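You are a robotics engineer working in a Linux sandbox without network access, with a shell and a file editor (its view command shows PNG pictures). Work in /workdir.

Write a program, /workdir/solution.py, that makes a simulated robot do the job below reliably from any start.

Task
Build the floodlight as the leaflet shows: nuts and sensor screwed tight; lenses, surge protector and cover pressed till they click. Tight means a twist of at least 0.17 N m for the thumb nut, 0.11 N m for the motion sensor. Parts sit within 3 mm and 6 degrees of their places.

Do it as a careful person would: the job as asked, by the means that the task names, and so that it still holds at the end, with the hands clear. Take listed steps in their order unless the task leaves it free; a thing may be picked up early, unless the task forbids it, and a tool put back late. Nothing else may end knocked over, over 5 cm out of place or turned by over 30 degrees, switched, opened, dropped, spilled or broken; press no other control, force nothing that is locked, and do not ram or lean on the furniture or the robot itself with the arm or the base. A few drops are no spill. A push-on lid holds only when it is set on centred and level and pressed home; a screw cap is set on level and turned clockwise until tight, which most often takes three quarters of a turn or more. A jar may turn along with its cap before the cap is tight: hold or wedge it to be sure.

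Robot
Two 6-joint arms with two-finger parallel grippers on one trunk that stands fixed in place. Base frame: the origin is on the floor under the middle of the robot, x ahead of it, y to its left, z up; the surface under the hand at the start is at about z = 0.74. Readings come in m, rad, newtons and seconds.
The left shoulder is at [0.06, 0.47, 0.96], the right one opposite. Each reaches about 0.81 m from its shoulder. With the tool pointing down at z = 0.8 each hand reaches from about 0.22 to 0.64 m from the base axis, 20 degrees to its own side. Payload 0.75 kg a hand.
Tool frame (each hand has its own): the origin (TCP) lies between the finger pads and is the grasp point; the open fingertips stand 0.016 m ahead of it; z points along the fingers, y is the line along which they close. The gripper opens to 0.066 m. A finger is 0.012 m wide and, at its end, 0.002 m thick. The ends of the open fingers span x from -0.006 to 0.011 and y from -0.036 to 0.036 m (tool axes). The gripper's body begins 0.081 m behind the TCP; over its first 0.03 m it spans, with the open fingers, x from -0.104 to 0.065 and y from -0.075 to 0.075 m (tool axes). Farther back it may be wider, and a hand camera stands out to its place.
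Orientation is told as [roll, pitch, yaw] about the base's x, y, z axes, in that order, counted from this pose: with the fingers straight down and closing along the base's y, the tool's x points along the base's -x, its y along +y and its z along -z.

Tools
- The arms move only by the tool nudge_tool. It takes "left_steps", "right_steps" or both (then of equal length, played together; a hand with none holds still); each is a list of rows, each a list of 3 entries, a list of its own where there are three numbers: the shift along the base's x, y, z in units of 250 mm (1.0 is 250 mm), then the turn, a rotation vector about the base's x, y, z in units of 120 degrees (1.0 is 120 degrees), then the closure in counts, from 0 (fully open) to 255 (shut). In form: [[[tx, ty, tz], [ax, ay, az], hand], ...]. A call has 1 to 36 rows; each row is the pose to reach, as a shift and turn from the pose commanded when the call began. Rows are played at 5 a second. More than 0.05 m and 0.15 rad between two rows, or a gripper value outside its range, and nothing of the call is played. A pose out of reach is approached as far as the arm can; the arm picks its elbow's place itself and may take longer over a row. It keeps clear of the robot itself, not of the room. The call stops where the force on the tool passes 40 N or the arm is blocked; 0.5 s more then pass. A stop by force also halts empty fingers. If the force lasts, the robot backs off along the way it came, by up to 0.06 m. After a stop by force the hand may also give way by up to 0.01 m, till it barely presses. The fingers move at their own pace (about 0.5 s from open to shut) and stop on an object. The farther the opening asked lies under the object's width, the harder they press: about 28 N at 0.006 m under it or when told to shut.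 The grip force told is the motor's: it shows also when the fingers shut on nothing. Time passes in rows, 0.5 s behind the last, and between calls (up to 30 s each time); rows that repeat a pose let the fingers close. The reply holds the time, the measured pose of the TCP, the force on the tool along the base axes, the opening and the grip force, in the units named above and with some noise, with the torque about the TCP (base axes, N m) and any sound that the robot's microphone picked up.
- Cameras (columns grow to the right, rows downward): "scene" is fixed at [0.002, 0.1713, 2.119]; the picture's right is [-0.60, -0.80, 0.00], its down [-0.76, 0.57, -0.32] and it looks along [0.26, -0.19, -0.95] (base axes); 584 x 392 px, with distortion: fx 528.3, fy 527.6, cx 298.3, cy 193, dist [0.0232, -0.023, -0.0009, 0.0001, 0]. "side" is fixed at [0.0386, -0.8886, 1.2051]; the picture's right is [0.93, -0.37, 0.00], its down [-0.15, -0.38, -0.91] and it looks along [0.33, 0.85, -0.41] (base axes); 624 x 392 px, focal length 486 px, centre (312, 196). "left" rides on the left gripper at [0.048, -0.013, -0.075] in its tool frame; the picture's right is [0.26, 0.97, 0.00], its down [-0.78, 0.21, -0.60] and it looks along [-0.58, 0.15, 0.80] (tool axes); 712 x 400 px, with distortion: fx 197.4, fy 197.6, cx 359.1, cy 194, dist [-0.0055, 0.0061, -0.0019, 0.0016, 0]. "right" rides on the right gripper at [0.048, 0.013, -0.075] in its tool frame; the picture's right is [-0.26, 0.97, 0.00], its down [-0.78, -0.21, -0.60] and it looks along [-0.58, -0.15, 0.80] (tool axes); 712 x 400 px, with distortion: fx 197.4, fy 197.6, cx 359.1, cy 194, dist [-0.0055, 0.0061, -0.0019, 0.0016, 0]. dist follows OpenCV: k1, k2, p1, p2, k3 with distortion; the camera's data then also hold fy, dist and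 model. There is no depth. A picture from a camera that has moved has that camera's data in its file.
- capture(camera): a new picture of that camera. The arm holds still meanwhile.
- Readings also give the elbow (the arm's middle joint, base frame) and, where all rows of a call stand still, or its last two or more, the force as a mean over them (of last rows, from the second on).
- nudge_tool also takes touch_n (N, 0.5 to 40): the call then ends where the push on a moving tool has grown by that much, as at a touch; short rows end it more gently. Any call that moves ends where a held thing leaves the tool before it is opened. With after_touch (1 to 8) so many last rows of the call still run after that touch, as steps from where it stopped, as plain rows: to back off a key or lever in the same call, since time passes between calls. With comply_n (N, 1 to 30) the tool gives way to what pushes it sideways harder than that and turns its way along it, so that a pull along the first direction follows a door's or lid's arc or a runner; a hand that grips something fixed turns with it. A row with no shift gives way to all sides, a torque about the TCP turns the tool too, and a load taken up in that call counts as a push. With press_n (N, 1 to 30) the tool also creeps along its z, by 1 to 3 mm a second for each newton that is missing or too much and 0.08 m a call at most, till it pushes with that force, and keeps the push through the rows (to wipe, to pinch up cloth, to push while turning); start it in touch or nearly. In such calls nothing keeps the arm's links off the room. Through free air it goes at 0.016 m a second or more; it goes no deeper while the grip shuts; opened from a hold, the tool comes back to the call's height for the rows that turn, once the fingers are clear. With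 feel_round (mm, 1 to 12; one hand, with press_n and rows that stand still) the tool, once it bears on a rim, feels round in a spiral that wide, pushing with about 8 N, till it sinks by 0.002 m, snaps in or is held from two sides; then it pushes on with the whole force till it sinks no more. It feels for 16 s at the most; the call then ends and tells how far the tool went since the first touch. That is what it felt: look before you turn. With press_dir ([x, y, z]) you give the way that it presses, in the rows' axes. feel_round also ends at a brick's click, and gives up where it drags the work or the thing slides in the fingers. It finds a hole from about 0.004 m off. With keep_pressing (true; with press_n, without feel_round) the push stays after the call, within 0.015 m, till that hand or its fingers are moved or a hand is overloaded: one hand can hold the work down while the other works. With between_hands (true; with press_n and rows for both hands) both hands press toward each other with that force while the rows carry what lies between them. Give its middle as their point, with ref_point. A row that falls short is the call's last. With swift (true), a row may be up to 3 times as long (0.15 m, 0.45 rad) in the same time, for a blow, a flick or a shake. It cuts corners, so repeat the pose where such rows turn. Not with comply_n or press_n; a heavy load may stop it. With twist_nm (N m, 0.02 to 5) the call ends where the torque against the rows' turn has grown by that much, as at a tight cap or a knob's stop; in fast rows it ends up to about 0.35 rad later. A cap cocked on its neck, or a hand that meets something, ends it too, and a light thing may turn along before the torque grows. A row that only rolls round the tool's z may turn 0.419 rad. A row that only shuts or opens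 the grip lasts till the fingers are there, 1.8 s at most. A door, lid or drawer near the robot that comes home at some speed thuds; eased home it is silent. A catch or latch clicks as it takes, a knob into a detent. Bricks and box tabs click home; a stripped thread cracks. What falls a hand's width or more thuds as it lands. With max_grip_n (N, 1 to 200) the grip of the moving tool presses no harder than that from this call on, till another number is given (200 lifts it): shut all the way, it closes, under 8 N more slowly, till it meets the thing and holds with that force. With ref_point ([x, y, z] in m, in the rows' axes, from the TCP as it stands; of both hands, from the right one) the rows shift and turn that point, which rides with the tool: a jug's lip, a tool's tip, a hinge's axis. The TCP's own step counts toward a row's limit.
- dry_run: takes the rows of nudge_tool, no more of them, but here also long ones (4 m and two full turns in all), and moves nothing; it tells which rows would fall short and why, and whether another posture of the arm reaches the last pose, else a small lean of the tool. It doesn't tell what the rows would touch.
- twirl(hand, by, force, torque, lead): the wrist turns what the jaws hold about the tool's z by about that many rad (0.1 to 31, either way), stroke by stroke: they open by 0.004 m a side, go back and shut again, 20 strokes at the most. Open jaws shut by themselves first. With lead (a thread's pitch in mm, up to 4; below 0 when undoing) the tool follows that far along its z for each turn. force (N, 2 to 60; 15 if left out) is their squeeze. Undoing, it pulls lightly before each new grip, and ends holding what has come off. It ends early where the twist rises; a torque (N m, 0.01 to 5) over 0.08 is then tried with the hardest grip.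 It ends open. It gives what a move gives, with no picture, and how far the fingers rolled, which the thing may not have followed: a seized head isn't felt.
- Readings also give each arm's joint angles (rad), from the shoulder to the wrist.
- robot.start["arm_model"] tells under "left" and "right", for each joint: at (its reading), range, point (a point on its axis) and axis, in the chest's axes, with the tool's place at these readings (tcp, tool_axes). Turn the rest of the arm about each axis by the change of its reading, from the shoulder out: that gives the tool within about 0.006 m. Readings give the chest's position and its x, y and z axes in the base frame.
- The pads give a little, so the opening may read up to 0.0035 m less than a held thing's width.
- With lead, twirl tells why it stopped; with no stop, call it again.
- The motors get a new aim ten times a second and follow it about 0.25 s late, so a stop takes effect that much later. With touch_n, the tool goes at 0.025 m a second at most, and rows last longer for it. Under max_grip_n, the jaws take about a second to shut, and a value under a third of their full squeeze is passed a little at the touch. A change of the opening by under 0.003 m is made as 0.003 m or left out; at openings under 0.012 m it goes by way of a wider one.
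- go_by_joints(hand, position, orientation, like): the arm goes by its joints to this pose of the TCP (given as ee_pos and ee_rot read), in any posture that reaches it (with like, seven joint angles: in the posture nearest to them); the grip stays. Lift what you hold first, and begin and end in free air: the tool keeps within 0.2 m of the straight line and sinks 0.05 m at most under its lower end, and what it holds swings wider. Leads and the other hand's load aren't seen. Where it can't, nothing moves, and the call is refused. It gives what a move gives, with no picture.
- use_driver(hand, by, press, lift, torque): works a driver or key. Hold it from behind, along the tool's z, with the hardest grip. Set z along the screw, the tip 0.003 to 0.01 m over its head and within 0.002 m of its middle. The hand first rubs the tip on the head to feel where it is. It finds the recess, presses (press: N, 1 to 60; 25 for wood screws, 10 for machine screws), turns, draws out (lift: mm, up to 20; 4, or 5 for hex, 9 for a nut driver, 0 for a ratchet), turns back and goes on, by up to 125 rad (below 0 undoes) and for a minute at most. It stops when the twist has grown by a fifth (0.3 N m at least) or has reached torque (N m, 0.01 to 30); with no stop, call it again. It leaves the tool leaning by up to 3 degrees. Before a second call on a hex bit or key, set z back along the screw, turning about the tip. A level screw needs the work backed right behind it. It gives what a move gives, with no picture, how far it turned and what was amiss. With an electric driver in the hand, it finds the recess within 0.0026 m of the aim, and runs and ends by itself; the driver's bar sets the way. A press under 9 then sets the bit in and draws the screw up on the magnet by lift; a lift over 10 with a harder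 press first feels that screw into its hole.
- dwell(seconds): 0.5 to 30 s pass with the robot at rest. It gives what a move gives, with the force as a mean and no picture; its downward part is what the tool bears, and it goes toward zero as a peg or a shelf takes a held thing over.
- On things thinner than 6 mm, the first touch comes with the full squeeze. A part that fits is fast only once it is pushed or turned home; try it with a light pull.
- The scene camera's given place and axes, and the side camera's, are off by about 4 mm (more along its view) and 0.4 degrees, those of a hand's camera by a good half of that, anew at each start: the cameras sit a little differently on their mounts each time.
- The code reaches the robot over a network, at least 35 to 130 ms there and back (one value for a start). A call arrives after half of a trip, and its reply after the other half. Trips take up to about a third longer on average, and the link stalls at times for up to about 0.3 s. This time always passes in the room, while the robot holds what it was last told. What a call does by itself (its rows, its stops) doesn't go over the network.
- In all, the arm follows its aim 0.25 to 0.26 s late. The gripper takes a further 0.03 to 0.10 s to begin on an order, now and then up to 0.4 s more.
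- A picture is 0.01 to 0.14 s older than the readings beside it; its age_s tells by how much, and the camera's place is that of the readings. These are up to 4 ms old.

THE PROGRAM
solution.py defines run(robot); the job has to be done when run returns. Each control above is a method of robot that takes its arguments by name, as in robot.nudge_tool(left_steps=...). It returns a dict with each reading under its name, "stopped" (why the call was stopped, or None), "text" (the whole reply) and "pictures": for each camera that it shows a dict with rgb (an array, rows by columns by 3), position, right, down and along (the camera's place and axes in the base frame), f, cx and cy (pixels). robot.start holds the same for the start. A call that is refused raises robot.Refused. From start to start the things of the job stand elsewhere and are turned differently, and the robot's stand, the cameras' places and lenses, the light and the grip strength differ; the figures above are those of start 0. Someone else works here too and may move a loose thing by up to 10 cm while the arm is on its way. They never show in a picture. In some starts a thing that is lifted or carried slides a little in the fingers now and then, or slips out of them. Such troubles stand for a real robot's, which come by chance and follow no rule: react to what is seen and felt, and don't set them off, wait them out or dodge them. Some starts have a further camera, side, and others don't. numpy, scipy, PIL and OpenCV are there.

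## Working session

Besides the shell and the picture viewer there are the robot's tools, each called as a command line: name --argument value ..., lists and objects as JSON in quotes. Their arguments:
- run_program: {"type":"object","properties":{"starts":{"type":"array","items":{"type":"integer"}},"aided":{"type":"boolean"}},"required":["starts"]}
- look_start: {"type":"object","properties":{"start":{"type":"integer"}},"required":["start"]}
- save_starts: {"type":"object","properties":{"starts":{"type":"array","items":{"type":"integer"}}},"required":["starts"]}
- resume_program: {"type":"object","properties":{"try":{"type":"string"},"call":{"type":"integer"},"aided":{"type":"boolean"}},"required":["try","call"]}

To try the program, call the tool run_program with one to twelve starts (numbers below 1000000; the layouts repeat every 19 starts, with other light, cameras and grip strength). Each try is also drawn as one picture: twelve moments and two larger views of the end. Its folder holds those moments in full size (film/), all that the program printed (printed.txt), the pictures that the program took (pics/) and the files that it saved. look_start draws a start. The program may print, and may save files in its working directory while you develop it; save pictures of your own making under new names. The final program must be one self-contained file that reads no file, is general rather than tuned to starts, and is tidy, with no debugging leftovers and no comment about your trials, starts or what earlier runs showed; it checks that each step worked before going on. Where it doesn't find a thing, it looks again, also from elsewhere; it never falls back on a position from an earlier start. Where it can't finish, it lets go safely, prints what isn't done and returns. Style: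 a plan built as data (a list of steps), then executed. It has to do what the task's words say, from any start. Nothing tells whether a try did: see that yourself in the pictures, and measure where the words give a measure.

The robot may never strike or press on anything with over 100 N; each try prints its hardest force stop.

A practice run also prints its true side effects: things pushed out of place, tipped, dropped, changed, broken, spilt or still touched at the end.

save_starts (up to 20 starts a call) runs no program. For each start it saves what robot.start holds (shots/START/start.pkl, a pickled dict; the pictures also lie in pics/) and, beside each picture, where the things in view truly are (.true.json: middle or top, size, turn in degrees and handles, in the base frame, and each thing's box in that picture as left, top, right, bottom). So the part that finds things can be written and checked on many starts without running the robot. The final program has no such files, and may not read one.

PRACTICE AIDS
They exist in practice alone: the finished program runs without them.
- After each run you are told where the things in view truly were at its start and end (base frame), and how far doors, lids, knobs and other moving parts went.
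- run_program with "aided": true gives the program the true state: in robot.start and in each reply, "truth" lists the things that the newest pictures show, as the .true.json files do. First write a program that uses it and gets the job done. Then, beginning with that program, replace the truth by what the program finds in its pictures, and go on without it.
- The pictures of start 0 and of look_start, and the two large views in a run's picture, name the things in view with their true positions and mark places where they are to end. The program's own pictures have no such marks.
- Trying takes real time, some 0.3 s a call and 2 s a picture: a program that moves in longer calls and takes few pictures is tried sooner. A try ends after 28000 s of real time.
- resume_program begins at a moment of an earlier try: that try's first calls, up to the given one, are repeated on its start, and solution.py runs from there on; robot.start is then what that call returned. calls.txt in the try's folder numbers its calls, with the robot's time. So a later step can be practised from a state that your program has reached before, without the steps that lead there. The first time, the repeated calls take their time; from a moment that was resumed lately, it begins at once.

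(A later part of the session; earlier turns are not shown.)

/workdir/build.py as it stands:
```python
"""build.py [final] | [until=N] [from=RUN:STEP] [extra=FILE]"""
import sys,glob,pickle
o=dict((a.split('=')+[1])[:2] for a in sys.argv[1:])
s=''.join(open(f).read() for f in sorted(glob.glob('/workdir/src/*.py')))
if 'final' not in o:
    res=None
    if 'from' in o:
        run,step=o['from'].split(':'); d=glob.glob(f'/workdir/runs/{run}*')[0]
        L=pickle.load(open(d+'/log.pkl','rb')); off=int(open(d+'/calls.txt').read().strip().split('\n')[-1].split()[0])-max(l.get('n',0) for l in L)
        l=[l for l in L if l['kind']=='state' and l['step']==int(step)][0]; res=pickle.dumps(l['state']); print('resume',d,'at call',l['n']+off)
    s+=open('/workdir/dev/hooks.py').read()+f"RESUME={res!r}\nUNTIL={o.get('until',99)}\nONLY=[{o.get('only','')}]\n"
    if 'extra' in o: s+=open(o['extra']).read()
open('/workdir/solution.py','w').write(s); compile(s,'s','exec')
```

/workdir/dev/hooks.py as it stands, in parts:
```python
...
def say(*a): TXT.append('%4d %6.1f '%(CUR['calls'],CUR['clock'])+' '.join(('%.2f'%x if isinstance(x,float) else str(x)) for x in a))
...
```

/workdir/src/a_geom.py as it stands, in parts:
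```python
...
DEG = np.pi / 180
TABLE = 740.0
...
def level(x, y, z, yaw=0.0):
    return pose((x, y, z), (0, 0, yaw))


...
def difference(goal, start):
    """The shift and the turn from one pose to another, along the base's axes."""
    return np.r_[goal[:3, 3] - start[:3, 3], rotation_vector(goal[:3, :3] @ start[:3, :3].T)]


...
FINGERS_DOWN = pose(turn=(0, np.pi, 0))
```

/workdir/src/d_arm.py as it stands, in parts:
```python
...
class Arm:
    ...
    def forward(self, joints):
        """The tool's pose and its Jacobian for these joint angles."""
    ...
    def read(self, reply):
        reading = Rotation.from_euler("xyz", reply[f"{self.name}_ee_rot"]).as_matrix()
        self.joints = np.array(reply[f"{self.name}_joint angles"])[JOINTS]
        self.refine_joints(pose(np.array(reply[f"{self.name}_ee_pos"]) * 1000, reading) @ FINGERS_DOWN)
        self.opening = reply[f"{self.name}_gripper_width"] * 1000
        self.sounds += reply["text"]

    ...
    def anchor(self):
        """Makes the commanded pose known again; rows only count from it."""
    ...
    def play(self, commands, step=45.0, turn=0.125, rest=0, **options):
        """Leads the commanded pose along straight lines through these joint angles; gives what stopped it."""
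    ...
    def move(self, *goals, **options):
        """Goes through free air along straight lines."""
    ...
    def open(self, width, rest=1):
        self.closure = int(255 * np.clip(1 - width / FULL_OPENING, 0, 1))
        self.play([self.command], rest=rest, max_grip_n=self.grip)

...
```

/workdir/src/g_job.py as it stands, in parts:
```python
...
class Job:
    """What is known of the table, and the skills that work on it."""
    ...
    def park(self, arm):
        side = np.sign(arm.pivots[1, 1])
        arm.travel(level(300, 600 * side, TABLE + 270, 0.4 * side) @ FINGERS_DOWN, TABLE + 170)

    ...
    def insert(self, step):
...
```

```bash
cd /workdir && cat > dev/x25.py <<'EOF'
def _run(robot):
    job=Job(robot)
    for arm in job.arms: arm.anchor(); job.park(arm)
    a=job.arms[1]
    goal=level(400,-100,TABLE+120,0.8)@FINGERS_DOWN
    a.move(goal,rest=3)
    def show(tag): say(tag,((a.joints-a.command)*1000).round(1),(difference(a.forward(a.joints)[0],a.forward(a.command)[0])*[1,1,1,1000,1000,1000]).round(1))
    def gbj(command):
        tool=a.forward(command)[0]@FINGERS_DOWN
        a.read(robot.go_by_joints(hand=a.name,position=(tool[:3,3]/1000).tolist(),orientation=Rotation.from_matrix(tool[:3,:3]).as_euler('xyz').tolist(),like=np.insert(command,2,0).tolist())); a.command=command
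    show('start')
    for i in range(8): a.play([a.command]); show('zero1')
    for i in range(5): a.play([a.command],rest=3); show('zero4')
    for i in range(4): a.read(robot.dwell(seconds=0.8)); show('dwell')
    c=a.command.copy()
    for i in range(10): a.play([c+np.eye(6)[4]*0.006*((i+1)%2)]); show('alt')
    for i in range(10): a.play([c+np.eye(6)[4]*0.002*(i+1)]); show('ramp')
    for i in range(5): gbj(c); show('gzero')
    for i in range(10): gbj(c+np.eye(6)[4]*0.006*((i+1)%2)); show('galt')
    for i in range(10): gbj(c+np.eye(6)[4]*0.002*(i+1)); show('gramp')
    for i in range(8): gbj(c+np.eye(6)[3]*0.003*(i+1)); show('gramp3')
    for i in range(10): gbj(c+(np.eye(6)[1]-np.eye(6)[4])*0.004*(i+1)); show('gdown')
EOF
python build.py extra=dev/x25.py
```

```text
(no output)
```

run_program --starts '[0]' --aided true

```text
start 0: the program ran to its end; ended at 84 s after 85 calls; force stops 0; side effects: none; picture: runs/025_start0/film.png
truly, at the start (base frame, m): diode board middle [0.392, 0.252, 0.757], turned 0.0 degrees; lens plate middle [0.392, 0.328, 0.759], turned 0.0 degrees; lamp driver middle [0.348, -0.447, 0.751], turned 45.0 degrees; thumb nut middle [0.241, 0.001, 0.746], turned -111.0 degrees; thumb nut middle [0.553, 0.067, 0.746], turned -136.0 degrees; frosted lens middle [0.288, 0.159, 0.749], turned 27.0 degrees; frosted lens middle [0.382, -0.37, 0.749], turned 159.0 degrees; frosted lens middle [0.253, -0.408, 0.749], turned 67.0 degrees; frosted lens middle [0.257, -0.066, 0.749], turned 4.0 degrees; frosted lens middle [0.431, -0.465, 0.749], turned -112.0 degrees; surge protector middle [0.591, -0.383, 0.752], turned -111.0 degrees; gear cover middle [0.347, -0.283, 0.755], turned 158.0 degrees; motion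 sensor middle [0.638, -0.2, 0.755], turned 79.0 degrees; floodlight body middle [0.422, -0.001, 0.766], turned -90.0 degrees; leaflet middle [0.712, 0.074, 0.873], turned -91.0 degrees
truly, at the end (base frame, m): diode board middle [0.392, 0.252, 0.757], turned 0.0 degrees; lens plate middle [0.392, 0.328, 0.759], turned 0.0 degrees; lamp driver middle [0.348, -0.447, 0.751], turned 45.0 degrees; thumb nut middle [0.241, 0.001, 0.746], turned -111.0 degrees; thumb nut middle [0.553, 0.067, 0.746], turned -136.0 degrees; frosted lens middle [0.288, 0.159, 0.749], turned 27.0 degrees; frosted lens middle [0.382, -0.37, 0.749], turned 159.0 degrees; frosted lens middle [0.253, -0.408, 0.749], turned 67.0 degrees; frosted lens middle [0.257, -0.066, 0.749], turned 4.0 degrees; frosted lens middle [0.431, -0.465, 0.749], turned -112.0 degrees; surge protector middle [0.591, -0.383, 0.752], turned -111.0 degrees; gear cover middle [0.347, -0.283, 0.755], turned 158.0 degrees; motion sensor middle [0.638, -0.2, 0.755], turned 79.0 degrees; floodlight body middle [0.422, -0.001, 0.766], turned -90.0 degrees; leaflet middle [0.712, 0.074, 0.873], turned -91.0 degrees; open polybag middle [0.413, 0.96, 0.779]
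calls 85 clock 83.8
```

```bash
cd /workdir && ./lg 025 "" | cut -c1-120
```

```text
 5 11.5 start [0.5 -2. 27.4 -1.3 -9.6 3.4] [-4.3 -4.6 -6.7 -12.5 9.9 -2.5]
 6 12.3 zero1 [0.5 -1.7 26.5 -1.3 -9. 3.4] [-4.2 -4.6 -6.6 -12.4 9.8 -2.5]
 7 13.1 zero1 [0.6 -1.5 26.2 -1.3 -8.9 3.6] [-4.2 -4.5 -6.6 -12.4 9.8 -2.5]
 8 14.0 zero1 [0.6 -1. 25.3 -1.3 -8.5 3.5] [-4.1 -4.4 -6.6 -12.4 9.8 -2.5]
 9 14.8 zero1 [0.7 -0.8 24.7 -1.3 -8. 3.7] [-4.1 -4.3 -6.5 -12.4 9.8 -2.5]
 10 15.6 zero1 [0.7 -0.4 24. -1.3 -7.8 3.7] [-4. -4.2 -6.5 -12.4 9.8 -2.5]
 11 16.5 zero1 [0.7 -0.4 24. -1.3 -7.8 3.7] [-4. -4.2 -6.5 -12.4 9.8 -2.5]
 12 17.3 zero1 [1.4 0.1 23.4 -1.2 -7.7 4.3] [-4.2 -3.9 -6.6 -12.4 9.8 -2.5]
 13 18.1 zero1 [1.4 0.1 23.4 -1.2 -7.7 4.3] [-4.2 -3.9 -6.6 -12.4 9.8 -2.5]
 14 19.6 zero4 [1.4 0.5 22.7 -1.2 -7.4 4.3] [-4.1 -3.8 -6.6 -12.4 9.8 -2.5]
 15 21.0 zero4 [1.5 0.7 22.2 -1.2 -7.1 4.4] [-4.1 -3.7 -6.6 -12.4 9.8 -2.5]
 16 22.4 zero4 [1.6 1.2 21.7 -1.2 -7.1 4.6] [-4.1 -3.6 -6.7 -12.4 9.9 -2.5]
 17 23.9 zero4 [1.5 1.4 21.3 -1.2 -6.9 4.4] [-3.9 -3.5 -6.7 -12.4 9.9 -2.5]
 18 25.4 zero4 [1.5 1.4 21.3 -1.2 -6.9 4.4] [-3.9 -3.5 -6.7 -12.4 9.9 -2.5]
 19 26.8 dwell [1.6 1.8 21. -1.2 -7. 4.5] [-4. -3.5 -6.8 -12.4 9.9 -2.5]
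 20 28.2 dwell [1.6 1.8 21. -1.2 -7. 4.5] [-4. -3.5 -6.8 -12.4 9.9 -2.5]
 21 29.6 dwell [1.6 2. 21. -1.2 -7.1 4.5] [-3.9 -3.4 -6.9 -12.4 9.9 -2.5]
 22 31.1 dwell [1.7 2.3 20.7 -1.2 -7.2 4.7] [-3.9 -3.3 -7. -12.4 9.9 -2.5]
 23 31.9 alt [1.7 2.3 19.4 -2. -3.7 4.9] [-4. -3.7 -6.6 -14.5 10.7 -2.5]
 24 32.8 alt [1.6 6.1 12.7 -2. 4. 4.8] [-3.9 -3.6 -6.6 -18. 14. -2.5]
 25 33.6 alt [1.3 5.1 14.7 -1.1 -4.9 4.2] [-3. -2.7 -6.7 -11.6 9.3 -2.5]
 26 34.5 alt [1.2 7.5 11.4 -1. 3.7 4.1] [-3.7 -3.4 -7. -17.4 14.7 -2.5]
 27 35.3 alt [1.2 7.9 10.7 -1. -2. 4.1] [-2.8 -2.4 -7. -12.9 10.6 -2.5]
 28 36.1 alt [1.1 7.9 11.2 -1. 3.7 3.9] [-3.6 -3.4 -7.1 -17.4 14.6 -2.5]
 29 37.0 alt [0.7 7.8 11.2 0.1 -2.4 3.2] [-2.8 -2.5 -7.1 -12.3 11.3 -2.5]
 30 37.8 alt [0.8 9.1 10.4 0.1 3.2 3.3] [-3.5 -3.2 -7.5 -16.7 15.4 -2.5]
 31 38.7 alt [0.8 9.5 9.4 0.1 -2.2 3.3] [-2.6 -2.2 -7.4 -12.3 11.3 -2.5]
 32 39.5 alt [0.7 10. 10.3 0.1 2.5 3.2] [-3.4 -3.2 -7.9 -16.7 15.4 -2.5]
 33 40.3 ramp [0.8 10.5 8.6 0.1 1.7 3.3] [-3. -2.7 -7.7 -15.3 14.1 -2.5]
 34 41.2 ramp [0.8 10.7 7.7 0.1 0.2 3.3] [-2.6 -2.3 -7.6 -13.8 12.7 -2.5]
 35 42.0 ramp [0.8 10.9 7.8 0.1 -2. 3.3] [-2.4 -2. -7.7 -12.3 11.4 -2.5]
 36 42.8 ramp [0.8 10.6 8.7 0.1 -4.5 3.3] [-2.2 -1.8 -7.8 -10.9 10. -2.5]
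 37 43.7 ramp [0.6 9.9 15. 0.1 -11. 3.1] [-2.5 -2.3 -9.2 -10.2 9.4 -2.5]
 38 44.5 ramp [0.6 11. 13. 0.1 -10.3 3. ] [-2.3 -2. -9.2 -10. 9.4 -2.5]
 39 45.4 ramp [1.6 11.9 11.9 -1.5 -1.1 4.6] [-3.5 -3. -9.3 -17.7 14.2 -2.5]
 40 46.2 ramp [1.5 11.5 12.1 -1.5 -3. 4.5] [-3.2 -2.8 -9.2 -16.3 12.9 -2.5]
 41 47.0 ramp [1.5 11.6 12.1 -1.5 -4.9 4.5] [-2.9 -2.5 -9.2 -14.8 11.6 -2.5]
 42 47.9 ramp [1.5 11.5 11.8 -1.5 -6.5 4.5] [-2.7 -2.2 -9.1 -13.4 10.3 -2.5]
 43 48.7 gzero [0.9 10.6 13.4 0.3 6.8 3.3] [-4.8 -4.4 -9.1 -22.5 21. -2.5]
 44 49.6 gzero [0.8 11.3 11.8 0.3 7.6 3.2] [-4.6 -4.3 -9. -22.4 21. -2.5]
 45 50.4 gzero [0.8 11. 11.9 0.3 6.8 3.2] [-4.5 -4.2 -8.9 -21.7 20.3 -2.5]
 46 51.2 gzero [0.8 11.5 11. 0.3 7.2 3.2] [-4.4 -4.1 -8.9 -21.8 20.3 -2.5]
 47 52.0 gzero [0.8 11.8 10.2 0.3 7.7 3.2] [-4.3 -4. -8.8 -21.7 20.3 -2.5]
 48 52.9 galt [0.7 11.2 11.2 0.2 -0.6 2.1] [-3.2 -3. -8.8 -15.9 14.9 -1.5]
 49 53.8 galt [0.5 11.4 10.8 0.2 5.5 1.9] [-4. -3.9 -8.8 -20.3 18.9 -1.5]
 50 54.6 galt [0.5 11.8 9.9 0.2 0.1 1.9] [-3.1 -2.9 -8.7 -15.9 14.8 -1.5]
 51 55.4 galt [0.6 12. 9.5 0.2 6.2 2. ] [-3.9 -3.7 -8.7 -20.3 18.9 -1.5]
 52 56.3 galt [0.5 11.4 10.1 0.2 -1.7 2.9] [-2.8 -2.7 -8.6 -14.5 13.6 -2.5]
 53 57.1 galt [0.5 11.6 10.2 0.2 4.1 2.9] [-3.6 -3.5 -8.7 -18.9 17.6 -2.5]
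 54 57.9 galt [0.6 11.8 9.8 0.2 -1.7 3. ] [-2.8 -2.6 -8.7 -14.5 13.5 -2.5]
 55 58.8 galt [0.6 11.8 9.8 0.2 4.3 3. ] [-3.6 -3.4 -8.7 -18.9 17.6 -2.5]
 56 59.6 galt [0.5 12. 9.5 0.2 -1.6 2.9] [-2.7 -2.6 -8.7 -14.5 13.5 -2.5]
 57 60.4 galt [0.5 11.9 9.5 0.2 4.3 2.8] [-3.5 -3.5 -8.7 -18.9 17.6 -2.5]
 58 61.3 gramp [0.2 12.8 8.1 0.2 2.9 2.6] [-3. -3.1 -8.7 -17.3 16.2 -2.5]
 59 62.1 gramp [0.3 13. 7.7 0.2 1. 2.7] [-2.7 -2.7 -8.7 -15.8 14.8 -2.5]
 60 62.9 gramp [0.3 13. 7.7 0.2 -1. 2.7] [-2.5 -2.4 -8.7 -14.4 13.5 -2.5]
 61 63.8 gramp [0.3 12.9 7.8 0.3 -1. 2.7] [-2.5 -2.4 -8.7 -14.4 13.5 -2.5]
 62 64.6 gramp [0.2 12.9 8.2 0.3 -3.3 2.5] [-2.2 -2.2 -8.8 -12.9 12.2 -2.5]
 63 65.4 gramp [-0.6 12.8 8.3 2.3 -5.4 1.1] [-1.9 -1.9 -8.8 -10.1 12.2 -2.5]
 64 66.2 gramp [-0.7 12.7 8.8 2.3 -7.8 1. ] [-1.7 -1.7 -8.9 -8.7 10.9 -2.5]
 65 67.1 gramp [0.2 13.1 8. 0.6 1.6 2.5] [-2.9 -2.8 -8.8 -16.3 15.8 -2.5]
 66 68.0 gramp [0.2 12.9 7.8 0.6 -0.1 2.5] [-2.6 -2.5 -8.7 -14.9 14.4 -2.5]
 67 68.8 gramp [0.1 13.1 7.5 0.6 -1.9 2.4] [-2.3 -2.2 -8.7 -13.4 13. -2.5]
 68 69.6 gramp3 [-0.5 12.8 8. -0.6 9.9 1.1] [-3.6 -4.4 -8.7 -23. 20.4 -1.4]
 69 70.5 gramp3 [-0.6 13.1 7.1 -3.6 10.5 1.1] [-3. -4.7 -8.6 -24.8 18.3 -0.3]
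 70 71.3 gramp3 [-0.4 13.2 6.9 -6.6 9.6 1.2] [-2.5 -4.9 -8.6 -26. 15.5 0.7]
 71 72.1 gramp3 [0.4 14.3 5.4 -1.2 0.8 -3. ] [-2.1 -2.4 -8.7 -15.9 12.9 3.8]
 72 73.0 gramp3 [0. 13.7 7.8 -2.2 -3.1 -2.2] [-1.8 -2.6 -9.2 -15. 10.9 2.9]
 73 73.8 gramp3 [0. 13.5 8.6 -5.2 -3.6 -2.2] [-1.5 -3. -9.3 -16.9 8.9 4. ]
 74 74.6 gramp3 [0.2 13.5 8.6 -0.5 0.1 -1.8] [-2.7 -2.9 -9.3 -16.7 14.6 2.2]
 75 75.5 gramp3 [0.2 13.6 8.5 -3.5 0.1 -1.7] [-2.3 -3.3 -9.3 -18.6 12.5 3.2]
 76 76.3 gdown [-0.3 10.4 6.8 6.4 5.2 -2.2] [-3.6 -2.4 -7.2 -12.6 19.6 -0.5]
 77 77.2 gdown [-0.4 9.3 8.1 5.5 8.2 -1.9] [-4. -3.2 -7. -15.4 21.1 -0.4]
 78 78.0 gdown [-0.1 5.2 7.5 -0.2 1. 0.5] [-2. -2.3 -4.8 -10.2 9.1 -0.5]
 79 78.8 gdown [0. 6.1 7.6 -0.1 1.9 0.6] [-2.3 -2.5 -5.3 -11.6 10.5 -0.5]
 80 79.7 gdown [0.2 5.5 7.3 -0.1 2.9 0.7] [-2.4 -2.5 -4.8 -11.6 10.5 -0.5]
 81 80.5 gdown [0.5 5.1 7.1 -0.1 3.4 1. ] [-2.5 -2.4 -4.6 -11.6 10.5 -0.5]
 82 81.4 gdown [0.2 4.6 9. -0.2 0.2 0.8] [-2.3 -2.4 -4.9 -10.3 9.2 -0.5]
 83 82.2 gdown [0.1 5.7 7. -0.1 3. 0.6] [-2.3 -2.5 -4.9 -11.6 10.5 -0.5]
 84 83.0 gdown [0.6 3.8 8.6 -0.2 -0.6 1.1] [-2.2 -2.1 -4.3 -8.8 7.8 -0.5]
 85 83.8 gdown [-0. 3.6 7.1 -0.2 1. 0.6] [-1.9 -2.1 -3.8 -8.8 7.7 -0.5]
```

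```bash
cd /workdir && python - <<'EOF'
import pickle,numpy as np
np.set_printoptions(suppress=True,linewidth=220,precision=1)
L=pickle.load(open('runs/025_start0/log.pkl','rb'))
c0=None
for l in L:
    if l['kind']=='call' and 5<=l['n']<=42:
        o=l['o']; print(l['n'],o['right_joint angles'],o['right_ee_pos'],o['right_ee_rot'],o['right_elbow'],end=' ')
        if l['name']=='dwell': print()
    if l['kind']=='play' and 5<=l['n']<=42: print(l['cmd'][-1]*1000)
EOF
```

```text
5 [0.831, 0.616, 0.0, 1.332, -0.002, 1.19, 0.03] [0.3988, -0.1002, 0.8602] [-0.001, -0.005, 0.799] [0.2101, -0.3061, 1.1702] [ 829.1  617.3 1305.5    0.1 1199.    26.8]
6 [0.831, 0.616, 0.0, 1.332, -0.002, 1.19, 0.03] [0.3989, -0.1001, 0.8603] [-0.001, -0.005, 0.799] [0.2101, -0.3061, 1.1702] [ 829.1  617.3 1305.5    0.1 1199.    26.8]
7 [0.831, 0.616, 0.0, 1.332, -0.002, 1.19, 0.03] [0.3989, -0.1, 0.8603] [-0.001, -0.005, 0.799] [0.2101, -0.3061, 1.1702] [ 829.1  617.3 1305.5    0.1 1199.    26.8]
8 [0.831, 0.616, 0.0, 1.33, -0.002, 1.19, 0.03] [0.399, -0.0999, 0.8603] [-0.001, -0.005, 0.799] [0.2101, -0.3061, 1.1702] [ 829.1  617.3 1305.5    0.1 1199.    26.8]
9 [0.831, 0.618, 0.0, 1.33, -0.002, 1.19, 0.03] [0.399, -0.0998, 0.8604] [-0.001, -0.005, 0.799] [0.2101, -0.3061, 1.1702] [ 829.1  617.3 1305.5    0.1 1199.    26.8]
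10 [0.831, 0.618, 0.0, 1.33, -0.002, 1.19, 0.03] [0.3991, -0.0997, 0.8604] [-0.001, -0.005, 0.799] [0.2101, -0.3061, 1.1702] [ 829.1  617.3 1305.5    0.1 1199.    26.8]
11 [0.831, 0.618, 0.0, 1.33, -0.002, 1.19, 0.03] [0.3991, -0.0997, 0.8604] [-0.001, -0.005, 0.799] [0.2101, -0.3061, 1.1702] [ 829.1  617.3 1305.5    0.1 1199.    26.8]
12 [0.831, 0.618, 0.0, 1.328, -0.002, 1.19, 0.03] [0.3989, -0.0994, 0.8603] [-0.001, -0.005, 0.799] [0.2101, -0.3061, 1.1702] [ 829.1  617.3 1305.5    0.1 1199.    26.8]
13 [0.831, 0.618, 0.0, 1.328, -0.002, 1.19, 0.03] [0.3989, -0.0994, 0.8603] [-0.001, -0.005, 0.799] [0.2101, -0.3061, 1.1702] [ 829.1  617.3 1305.5    0.1 1199.    26.8]
14 [0.831, 0.618, 0.0, 1.328, -0.002, 1.19, 0.03] [0.399, -0.0993, 0.8603] [-0.001, -0.005, 0.799] [0.2101, -0.3061, 1.1702] [ 829.1  617.3 1305.5    0.1 1199.    26.8]
15 [0.831, 0.618, 0.0, 1.328, -0.002, 1.192, 0.03] [0.399, -0.0992, 0.8603] [-0.001, -0.005, 0.799] [0.2101, -0.3061, 1.1702] [ 829.1  617.3 1305.5    0.1 1199.    26.8]
16 [0.831, 0.618, 0.0, 1.326, -0.002, 1.192, 0.03] [0.399, -0.0991, 0.8602] [-0.001, -0.005, 0.799] [0.2101, -0.3061, 1.1702] [ 829.1  617.3 1305.5    0.1 1199.    26.8]
17 [0.831, 0.62, 0.0, 1.326, -0.002, 1.192, 0.03] [0.3991, -0.0991, 0.8602] [-0.001, -0.005, 0.799] [0.2101, -0.3061, 1.1702] [ 829.1  617.3 1305.5    0.1 1199.    26.8]
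18 [0.831, 0.62, 0.0, 1.326, -0.002, 1.192, 0.03] [0.3991, -0.0991, 0.8602] [-0.001, -0.005, 0.799] [0.2101, -0.3061, 1.1702] [ 829.1  617.3 1305.5    0.1 1199.    26.8]
19 [0.831, 0.62, 0.0, 1.326, -0.002, 1.192, 0.03] [0.3991, -0.099, 0.8601] [-0.001, -0.005, 0.799] [0.2101, -0.3061, 1.1702] 
20 [0.831, 0.62, 0.0, 1.326, -0.002, 1.192, 0.03] [0.3991, -0.099, 0.8601] [-0.001, -0.005, 0.799] [0.2101, -0.3061, 1.1702] 
21 [0.831, 0.62, 0.0, 1.325, -0.002, 1.192, 0.03] [0.3991, -0.099, 0.86] [-0.001, -0.005, 0.799] [0.2101, -0.3061, 1.1702] 
22 [0.831, 0.62, 0.0, 1.325, -0.002, 1.192, 0.03] [0.3991, -0.0989, 0.8599] [-0.001, -0.005, 0.799] [0.21, -0.3051, 1.1701] 
23 [0.831, 0.62, 0.0, 1.323, -0.002, 1.203, 0.03] [0.3982, -0.1001, 0.8603] [-0.002, 0.003, 0.799] [0.2101, -0.305, 1.1689] [ 829.1  617.3 1305.5    0.1 1205.    26.8]
24 [0.831, 0.623, 0.0, 1.319, -0.002, 1.201, 0.03] [0.3992, -0.0991, 0.8603] [-0.002, 0.002, 0.799] [0.211, -0.305, 1.1689] [ 829.1  617.3 1305.5    0.1 1199.    26.8]
25 [0.831, 0.623, 0.0, 1.319, -0.002, 1.201, 0.03] [0.3992, -0.0991, 0.8602] [-0.001, 0.0, 0.799] [0.211, -0.305, 1.1689] [ 829.1  617.3 1305.5    0.1 1205.    26.8]
26 [0.831, 0.625, 0.0, 1.318, -0.002, 1.201, 0.03] [0.3994, -0.0989, 0.8599] [-0.001, 0.002, 0.799] [0.211, -0.305, 1.1689] [ 829.1  617.3 1305.5    0.1 1199.    26.8]
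27 [0.831, 0.625, 0.0, 1.318, -0.002, 1.201, 0.03] [0.3995, -0.0988, 0.8599] [-0.001, 0.002, 0.799] [0.211, -0.305, 1.1689] [ 829.1  617.3 1305.5    0.1 1205.    26.8]
28 [0.831, 0.625, 0.0, 1.318, -0.002, 1.201, 0.03] [0.3995, -0.0989, 0.8598] [-0.001, 0.002, 0.799] [0.211, -0.305, 1.1689] [ 829.1  617.3 1305.5    0.1 1199.    26.8]
29 [0.831, 0.625, 0.0, 1.318, 0.0, 1.201, 0.03] [0.3995, -0.0989, 0.8598] [0.0, 0.002, 0.799] [0.2108, -0.305, 1.1679] [ 829.1  617.3 1305.5    0.1 1205.    26.8]
30 [0.831, 0.627, 0.0, 1.318, 0.0, 1.201, 0.03] [0.3996, -0.0987, 0.8594] [0.0, 0.002, 0.799] [0.2108, -0.305, 1.1679] [ 829.1  617.3 1305.5    0.1 1199.    26.8]
31 [0.831, 0.627, 0.0, 1.316, 0.0, 1.201, 0.03] [0.3997, -0.0986, 0.8595] [0.0, 0.002, 0.799] [0.2108, -0.305, 1.1679] [ 829.1  617.3 1305.5    0.1 1205.    26.8]
32 [0.831, 0.627, 0.0, 1.316, 0.0, 1.201, 0.03] [0.3997, -0.0987, 0.859] [0.0, 0.002, 0.799] [0.211, -0.3041, 1.168] [ 829.1  617.3 1305.5    0.1 1199.    26.8]
33 [0.831, 0.628, 0.0, 1.314, 0.0, 1.203, 0.03] [0.3998, -0.0985, 0.8592] [0.0, 0.002, 0.799] [0.211, -0.3041, 1.168] [ 829.1  617.3 1305.5    0.1 1201.    26.8]
34 [0.831, 0.628, 0.0, 1.314, 0.0, 1.203, 0.03] [0.3999, -0.0984, 0.8593] [0.0, 0.002, 0.799] [0.211, -0.3041, 1.168] [ 829.1  617.3 1305.5    0.1 1203.    26.8]
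35 [0.831, 0.628, 0.0, 1.314, 0.0, 1.203, 0.03] [0.3999, -0.0984, 0.8592] [0.0, 0.002, 0.799] [0.211, -0.3041, 1.168] [ 829.1  617.3 1305.5    0.1 1205.    26.8]
36 [0.831, 0.628, 0.0, 1.314, 0.0, 1.203, 0.03] [0.3998, -0.0985, 0.8591] [0.0, 0.002, 0.799] [0.211, -0.3041, 1.168] [ 829.1  617.3 1305.5    0.1 1207.    26.8]
37 [0.831, 0.628, 0.0, 1.319, 0.0, 1.199, 0.03] [0.3992, -0.0993, 0.8577] [0.0, 0.003, 0.799] [0.211, -0.3041, 1.168] [ 829.1  617.3 1305.5    0.1 1209.    26.8]
38 [0.831, 0.628, 0.0, 1.319, 0.0, 1.199, 0.03] [0.3992, -0.0993, 0.8577] [0.0, 0.005, 0.799] [0.211, -0.3041, 1.168] [ 829.1  617.3 1305.5    0.1 1211.    26.8]
39 [0.831, 0.628, 0.0, 1.319, 0.0, 1.21, 0.03] [0.3977, -0.1006, 0.8576] [-0.002, 0.016, 0.799] [0.211, -0.3041, 1.168] [ 829.1  617.3 1305.5    0.1 1213.    26.8]
40 [0.831, 0.628, 0.0, 1.319, 0.0, 1.211, 0.03] [0.3977, -0.1007, 0.8577] [-0.002, 0.016, 0.799] [0.2119, -0.304, 1.1679] [ 829.1  617.3 1305.5    0.1 1215.    26.8]
41 [0.831, 0.628, 0.0, 1.318, 0.0, 1.211, 0.03] [0.3977, -0.1007, 0.8577] [-0.002, 0.016, 0.799] [0.2119, -0.304, 1.1679] [ 829.1  617.3 1305.5    0.1 1217.    26.8]
42 [0.831, 0.628, 0.0, 1.318, 0.0, 1.213, 0.03] [0.3977, -0.1007, 0.8578] [-0.002, 0.016, 0.799] [0.2119, -0.304, 1.1679] [ 829.1  617.3 1305.5    0.1 1219.    26.8]
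```

```bash
cd /workdir && cat > dev/x26.py <<'EOF'
def _run(robot):
    job=Job(robot)
    for arm in job.arms: arm.anchor(); job.park(arm)
    a=job.arms[1]; rng=np.random.default_rng(1); E=np.eye(6)
    def show(tag): say(tag,((a.joints-a.command)*1000).round(1),(difference(a.forward(a.joints)[0],a.forward(a.command)[0])*[1,1,1,1000,1000,1000]).round(1))
    def rows(cs):
        o=a.forward(a.command)[0]; r=[]
        for c in cs:
            d=difference(a.forward(c)[0],o); r.append([(d[:3]/250).tolist(),(d[3:]/(120*DEG)).tolist(),0])
        a.read(robot.nudge_tool(right_steps=r)); a.command=cs[-1]
    a.move(level(400,-100,TABLE+100,0.8)@FINGERS_DOWN,rest=3)
    c0=a.command.copy()
    for tag,seq in (('none',[]),('r30',[.03]),('r22',[.022]),('r12x2',[.012,-.012]),('r30x2',[.03,-.03]),('r30x4',[.03,-.03,.03,-.03])):
        for i in range(14):
            c=c0+np.r_[0,0,0,rng.normal(0,.005,3)]
            rows([c+E[5]*s for s in seq]+[c]); show(tag)
EOF
python build.py extra=dev/x26.py
```

```text
(no output)
```

run_program --starts '[0]' --aided true

```text
start 0: the program ran to its end; ended at 111 s after 89 calls; force stops 0; side effects: none; picture: runs/026_start0/film.png
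truly, at the start (base frame, m): diode board middle [0.392, 0.252, 0.757], turned 0.0 degrees; lens plate middle [0.392, 0.328, 0.759], turned 0.0 degrees; lamp driver middle [0.348, -0.447, 0.751], turned 45.0 degrees; thumb nut middle [0.241, 0.001, 0.746], turned -111.0 degrees; thumb nut middle [0.553, 0.067, 0.746], turned -136.0 degrees; frosted lens middle [0.288, 0.159, 0.749], turned 27.0 degrees; frosted lens middle [0.382, -0.37, 0.749], turned 159.0 degrees; frosted lens middle [0.253, -0.408, 0.749], turned 67.0 degrees; frosted lens middle [0.257, -0.066, 0.749], turned 4.0 degrees; frosted lens middle [0.431, -0.465, 0.749], turned -112.0 degrees; surge protector middle [0.591, -0.383, 0.752], turned -111.0 degrees; gear cover middle [0.347, -0.283, 0.755], turned 158.0 degrees; motion sensor middle [0.638, -0.2, 0.755], turned 79.0 degrees; floodlight body middle [0.422, -0.001, 0.766], turned -90.0 degrees; leaflet middle [0.712, 0.074, 0.873], turned -91.0 degrees
truly, at the end (base frame, m): diode board middle [0.392, 0.252, 0.757], turned 0.0 degrees; lens plate middle [0.392, 0.328, 0.759], turned 0.0 degrees; lamp driver middle [0.348, -0.447, 0.751], turned 45.0 degrees; thumb nut middle [0.241, 0.001, 0.746], turned -111.0 degrees; thumb nut middle [0.553, 0.067, 0.746], turned -136.0 degrees; frosted lens middle [0.288, 0.159, 0.749], turned 27.0 degrees; frosted lens middle [0.382, -0.37, 0.749], turned 159.0 degrees; frosted lens middle [0.253, -0.408, 0.749], turned 67.0 degrees; frosted lens middle [0.257, -0.066, 0.749], turned 4.0 degrees; frosted lens middle [0.431, -0.465, 0.749], turned -112.0 degrees; surge protector middle [0.591, -0.383, 0.752], turned -111.0 degrees; gear cover middle [0.347, -0.283, 0.755], turned 158.0 degrees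; motion sensor middle [0.638, -0.2, 0.755], turned 79.0 degrees; floodlight body middle [0.422, -0.001, 0.766], turned -90.0 degrees; leaflet middle [0.712, 0.074, 0.873], turned -91.0 degrees; open polybag middle [0.413, 0.96, 0.779]
calls 89 clock 110.9
```

```bash
cd /workdir && ./lg 026 "" | cut -d'[' -f1-2 | paste - - | column -t -s$'\t'
```

```text
bash: column: command not found
```

```bash
cd /workdir && ./lg 026 "" | cut -d'[' -f1-2 | cut -d' ' -f4- | paste - - -
```

```text
none [1.4 0.4 23.4 -6.2 -10.1 2.1] 	none [1.1 0.8 23.4 3.1 -10.9 -1.2] 	none [1.1 1.2 22.6 -0.7 -9. -0.8] 
none [1.5 5.2 16.3 -4.8 -4. -1.3] 	none [1.5 5.5 15.5 0.3 -2.5 3.8] 	none [1.5 6. 14.6 -6.4 -3.1 2.8] 
none [1.6 6.4 14.1 0.5 -1.5 1.4] 	none [1.4 8.8 10.4 -1.7 -1. 3.2] 	none [1.1 6.8 14.5 7.7 0.2 1. ] 
none [0.6 7.7 13.2 -3.5 -3. -0.7] 	none [1.2 7.2 13.7 -5.2 1.4 -0.6] 	none [0.9 8.3 12.9 -0.5 -7.8 -0.8] 
none [1.2 8.8 11.3 4.6 1.8 -3.9] 	none [1.2 9.4 10.8 -0.7 -0.4 1.1] 	r30 [1.1 9.2 10.7 0.1 -1.5 0.2] 
r30 [1. 9.7 9.8 -0.7 -5.9 4.1] 	r30 [0.9 10.1 8.7 -2.9 -0.5 2.8] 	r30 [0.9 9.9 9.6 -1.3 -0.1 8.1] 
r30 [1. 10.5 8.1 -2.3 4.4 3.1] 	r30 [1.3 10.9 9.2 1. -0.2 -1. ] 	r30 [1.4 10.5 9.1 0.9 1.7 4.3] 
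r30 [1. 11.3 7.6 -0.9 2.9 8.4] 	r30 [0.7 11.2 7.8 1. -1.1 1.6] 	r30 [0.7 11.2 7.8 0.9 -3.4 -2.2] 
r30 [0.4 11. 8.3 -0.3 -1.1 6.4] 	r30 [0.6 10.9 8.8 -0.2 -1.1 -2.3] 	r30 [1. 12.3 6.6 -1.8 0.3 8.5] 
r30 [0.7 12.1 7. -3.4 -1.1 4.2] 	r22 [1.1 12.3 6.8 -1. 2.1 5.4] 	r22 [0.3 12.5 5.2 0.1 4.8 3.5] 
r22 [0.9 12.8 4.4 -4.5 0.2 3.9] 	r22 [1. 13.7 2.8 1.3 -1.2 3.7] 	r22 [0.8 13.7 3.3 0.7 3.5 3.4] 
r22 [0.8 12.8 6. -1.8 0.2 4.1] 	r22 [0.7 12.8 6.3 0.8 3.2 5.1] 	r22 [1.1 14.1 4.7 -1.9 6.3 4.2] 
r22 [0.5 12.8 7.7 1. -3.4 2.5] 	r22 [1.1 13.2 6.3 -0.8 -0.8 7.4] 	r22 [1. 13.7 5.8 -0.2 -0.9 3.1] 
r22 [1. 13.7 6.1 -2.5 1. 1.2] 	r22 [0.7 13.4 6.8 -7.8 1.2 11.6] 	r22 [0.9 13.4 7.1 -2.7 -2.5 6.3] 
r12x2 [0.6 14. 6.1 2.1 6.8 -2.1] 	r12x2 [0.3 13.6 6.8 -0.6 7.2 -4.6] 	r12x2 [1. 14.4 5.6 -2.2 2.4 -2.9] 
r12x2 [1.3 13.9 6.2 -0.2 0.3 -5.7] 	r12x2 [1.2 14. 5.6 -4.5 1.8 -2. ] 	r12x2 [0.9 13.4 7. -3.1 -4.4 -2.1] 
r12x2 [1.3 13.6 7.1 0.7 -0.8 -7.4] 	r12x2 [1.3 14.1 6.2 1.1 -3. -7.8] 	r12x2 [1.3 13.9 6.6 -0.9 2.2 -3.3] 
r12x2 [0.1 14.4 4.9 1.1 0.5 -1.1] 	r12x2 [0.6 14.8 4.4 1.5 -1.3 -4.4] 	r12x2 [1. 14.9 7.6 -4.2 -4.2 -0.6] 
r12x2 [0.5 15. 7.4 -0. 1.2 -1.1] 	r12x2 [1. 15. 7.4 0.2 -5.7 0. ] 	r30x2 [0.6 14.5 8.7 -1.4 -1.7 -5.7] 
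r30x2 [0.9 15.2 7.1 -4.9 -1.3 -2.7] 	r30x2 [0.3 15.1 6.8 0.7 -5.3 -7.2] 	r30x2 [0.1 15.1 7.2 -1.8 -4.6 -0.9] 
r30x2 [0.3 15.6 6.7 -0.2 1.5 -2.5] 	r30x2 [0.2 15.7 6.6 -2.2 0.8 -5.5] 	r30x2 [0.9 15.1 8. -0.4 2.3 -6.1] 
r30x2 [0.4 15.6 7. -2.8 5.5 -1.4] 	r30x2 [0.5 14.6 7.7 -7.2 5.1 -7.2] 	r30x2 [1. 16. 4.9 0.7 3.3 -3.4] 
r30x2 [0.4 14.9 7.9 -0.6 3.3 -6.2] 	r30x2 [-0. 15.2 6.3 -0.3 2.4 -4.5] 	r30x2 [0.5 15.1 6.9 1.1 -3. -7.7] 
r30x2 [0.4 15.4 6.3 -1.8 -0.3 -2.7] 	r30x4 [0.1 15.4 6.7 0.8 1.9 -6.6] 	r30x4 [0.1 16.6 4.8 0.6 -0.1 -4.7] 
r30x4 [-0. 16.5 5.4 0. 1.8 -8. ] 	r30x4 [0.1 16.4 5.6 -2.4 2.3 -6.3] 	r30x4 [0.6 14.9 7.6 -0.5 2.1 -1.8] 
r30x4 [0. 15.7 5.5 1.6 9.9 -3.7] 	r30x4 [0.7 15.4 7.8 0.2 -2.6 -7.3] 	r30x4 [-0.1 15.8 8.2 0.2 -3.2 -8.4] 
r30x4 [0.7 16.7 7.2 -0.8 0.5 -7.3] 	r30x4 [0.4 16.4 7.4 -1.5 4.4 -3.5] 	r30x4 [-0.4 16.7 6.8 4. 2. -6.7] 
r30x4 [0. 15.7 8. 0.5 -6.8 -5.4] 	r30x4 [0.1 15.6 8.1 0.2 1.1 -8.6] 	r30x4 [-0.4 16.5 6.2 0.7 6.8 -4.6] 
```

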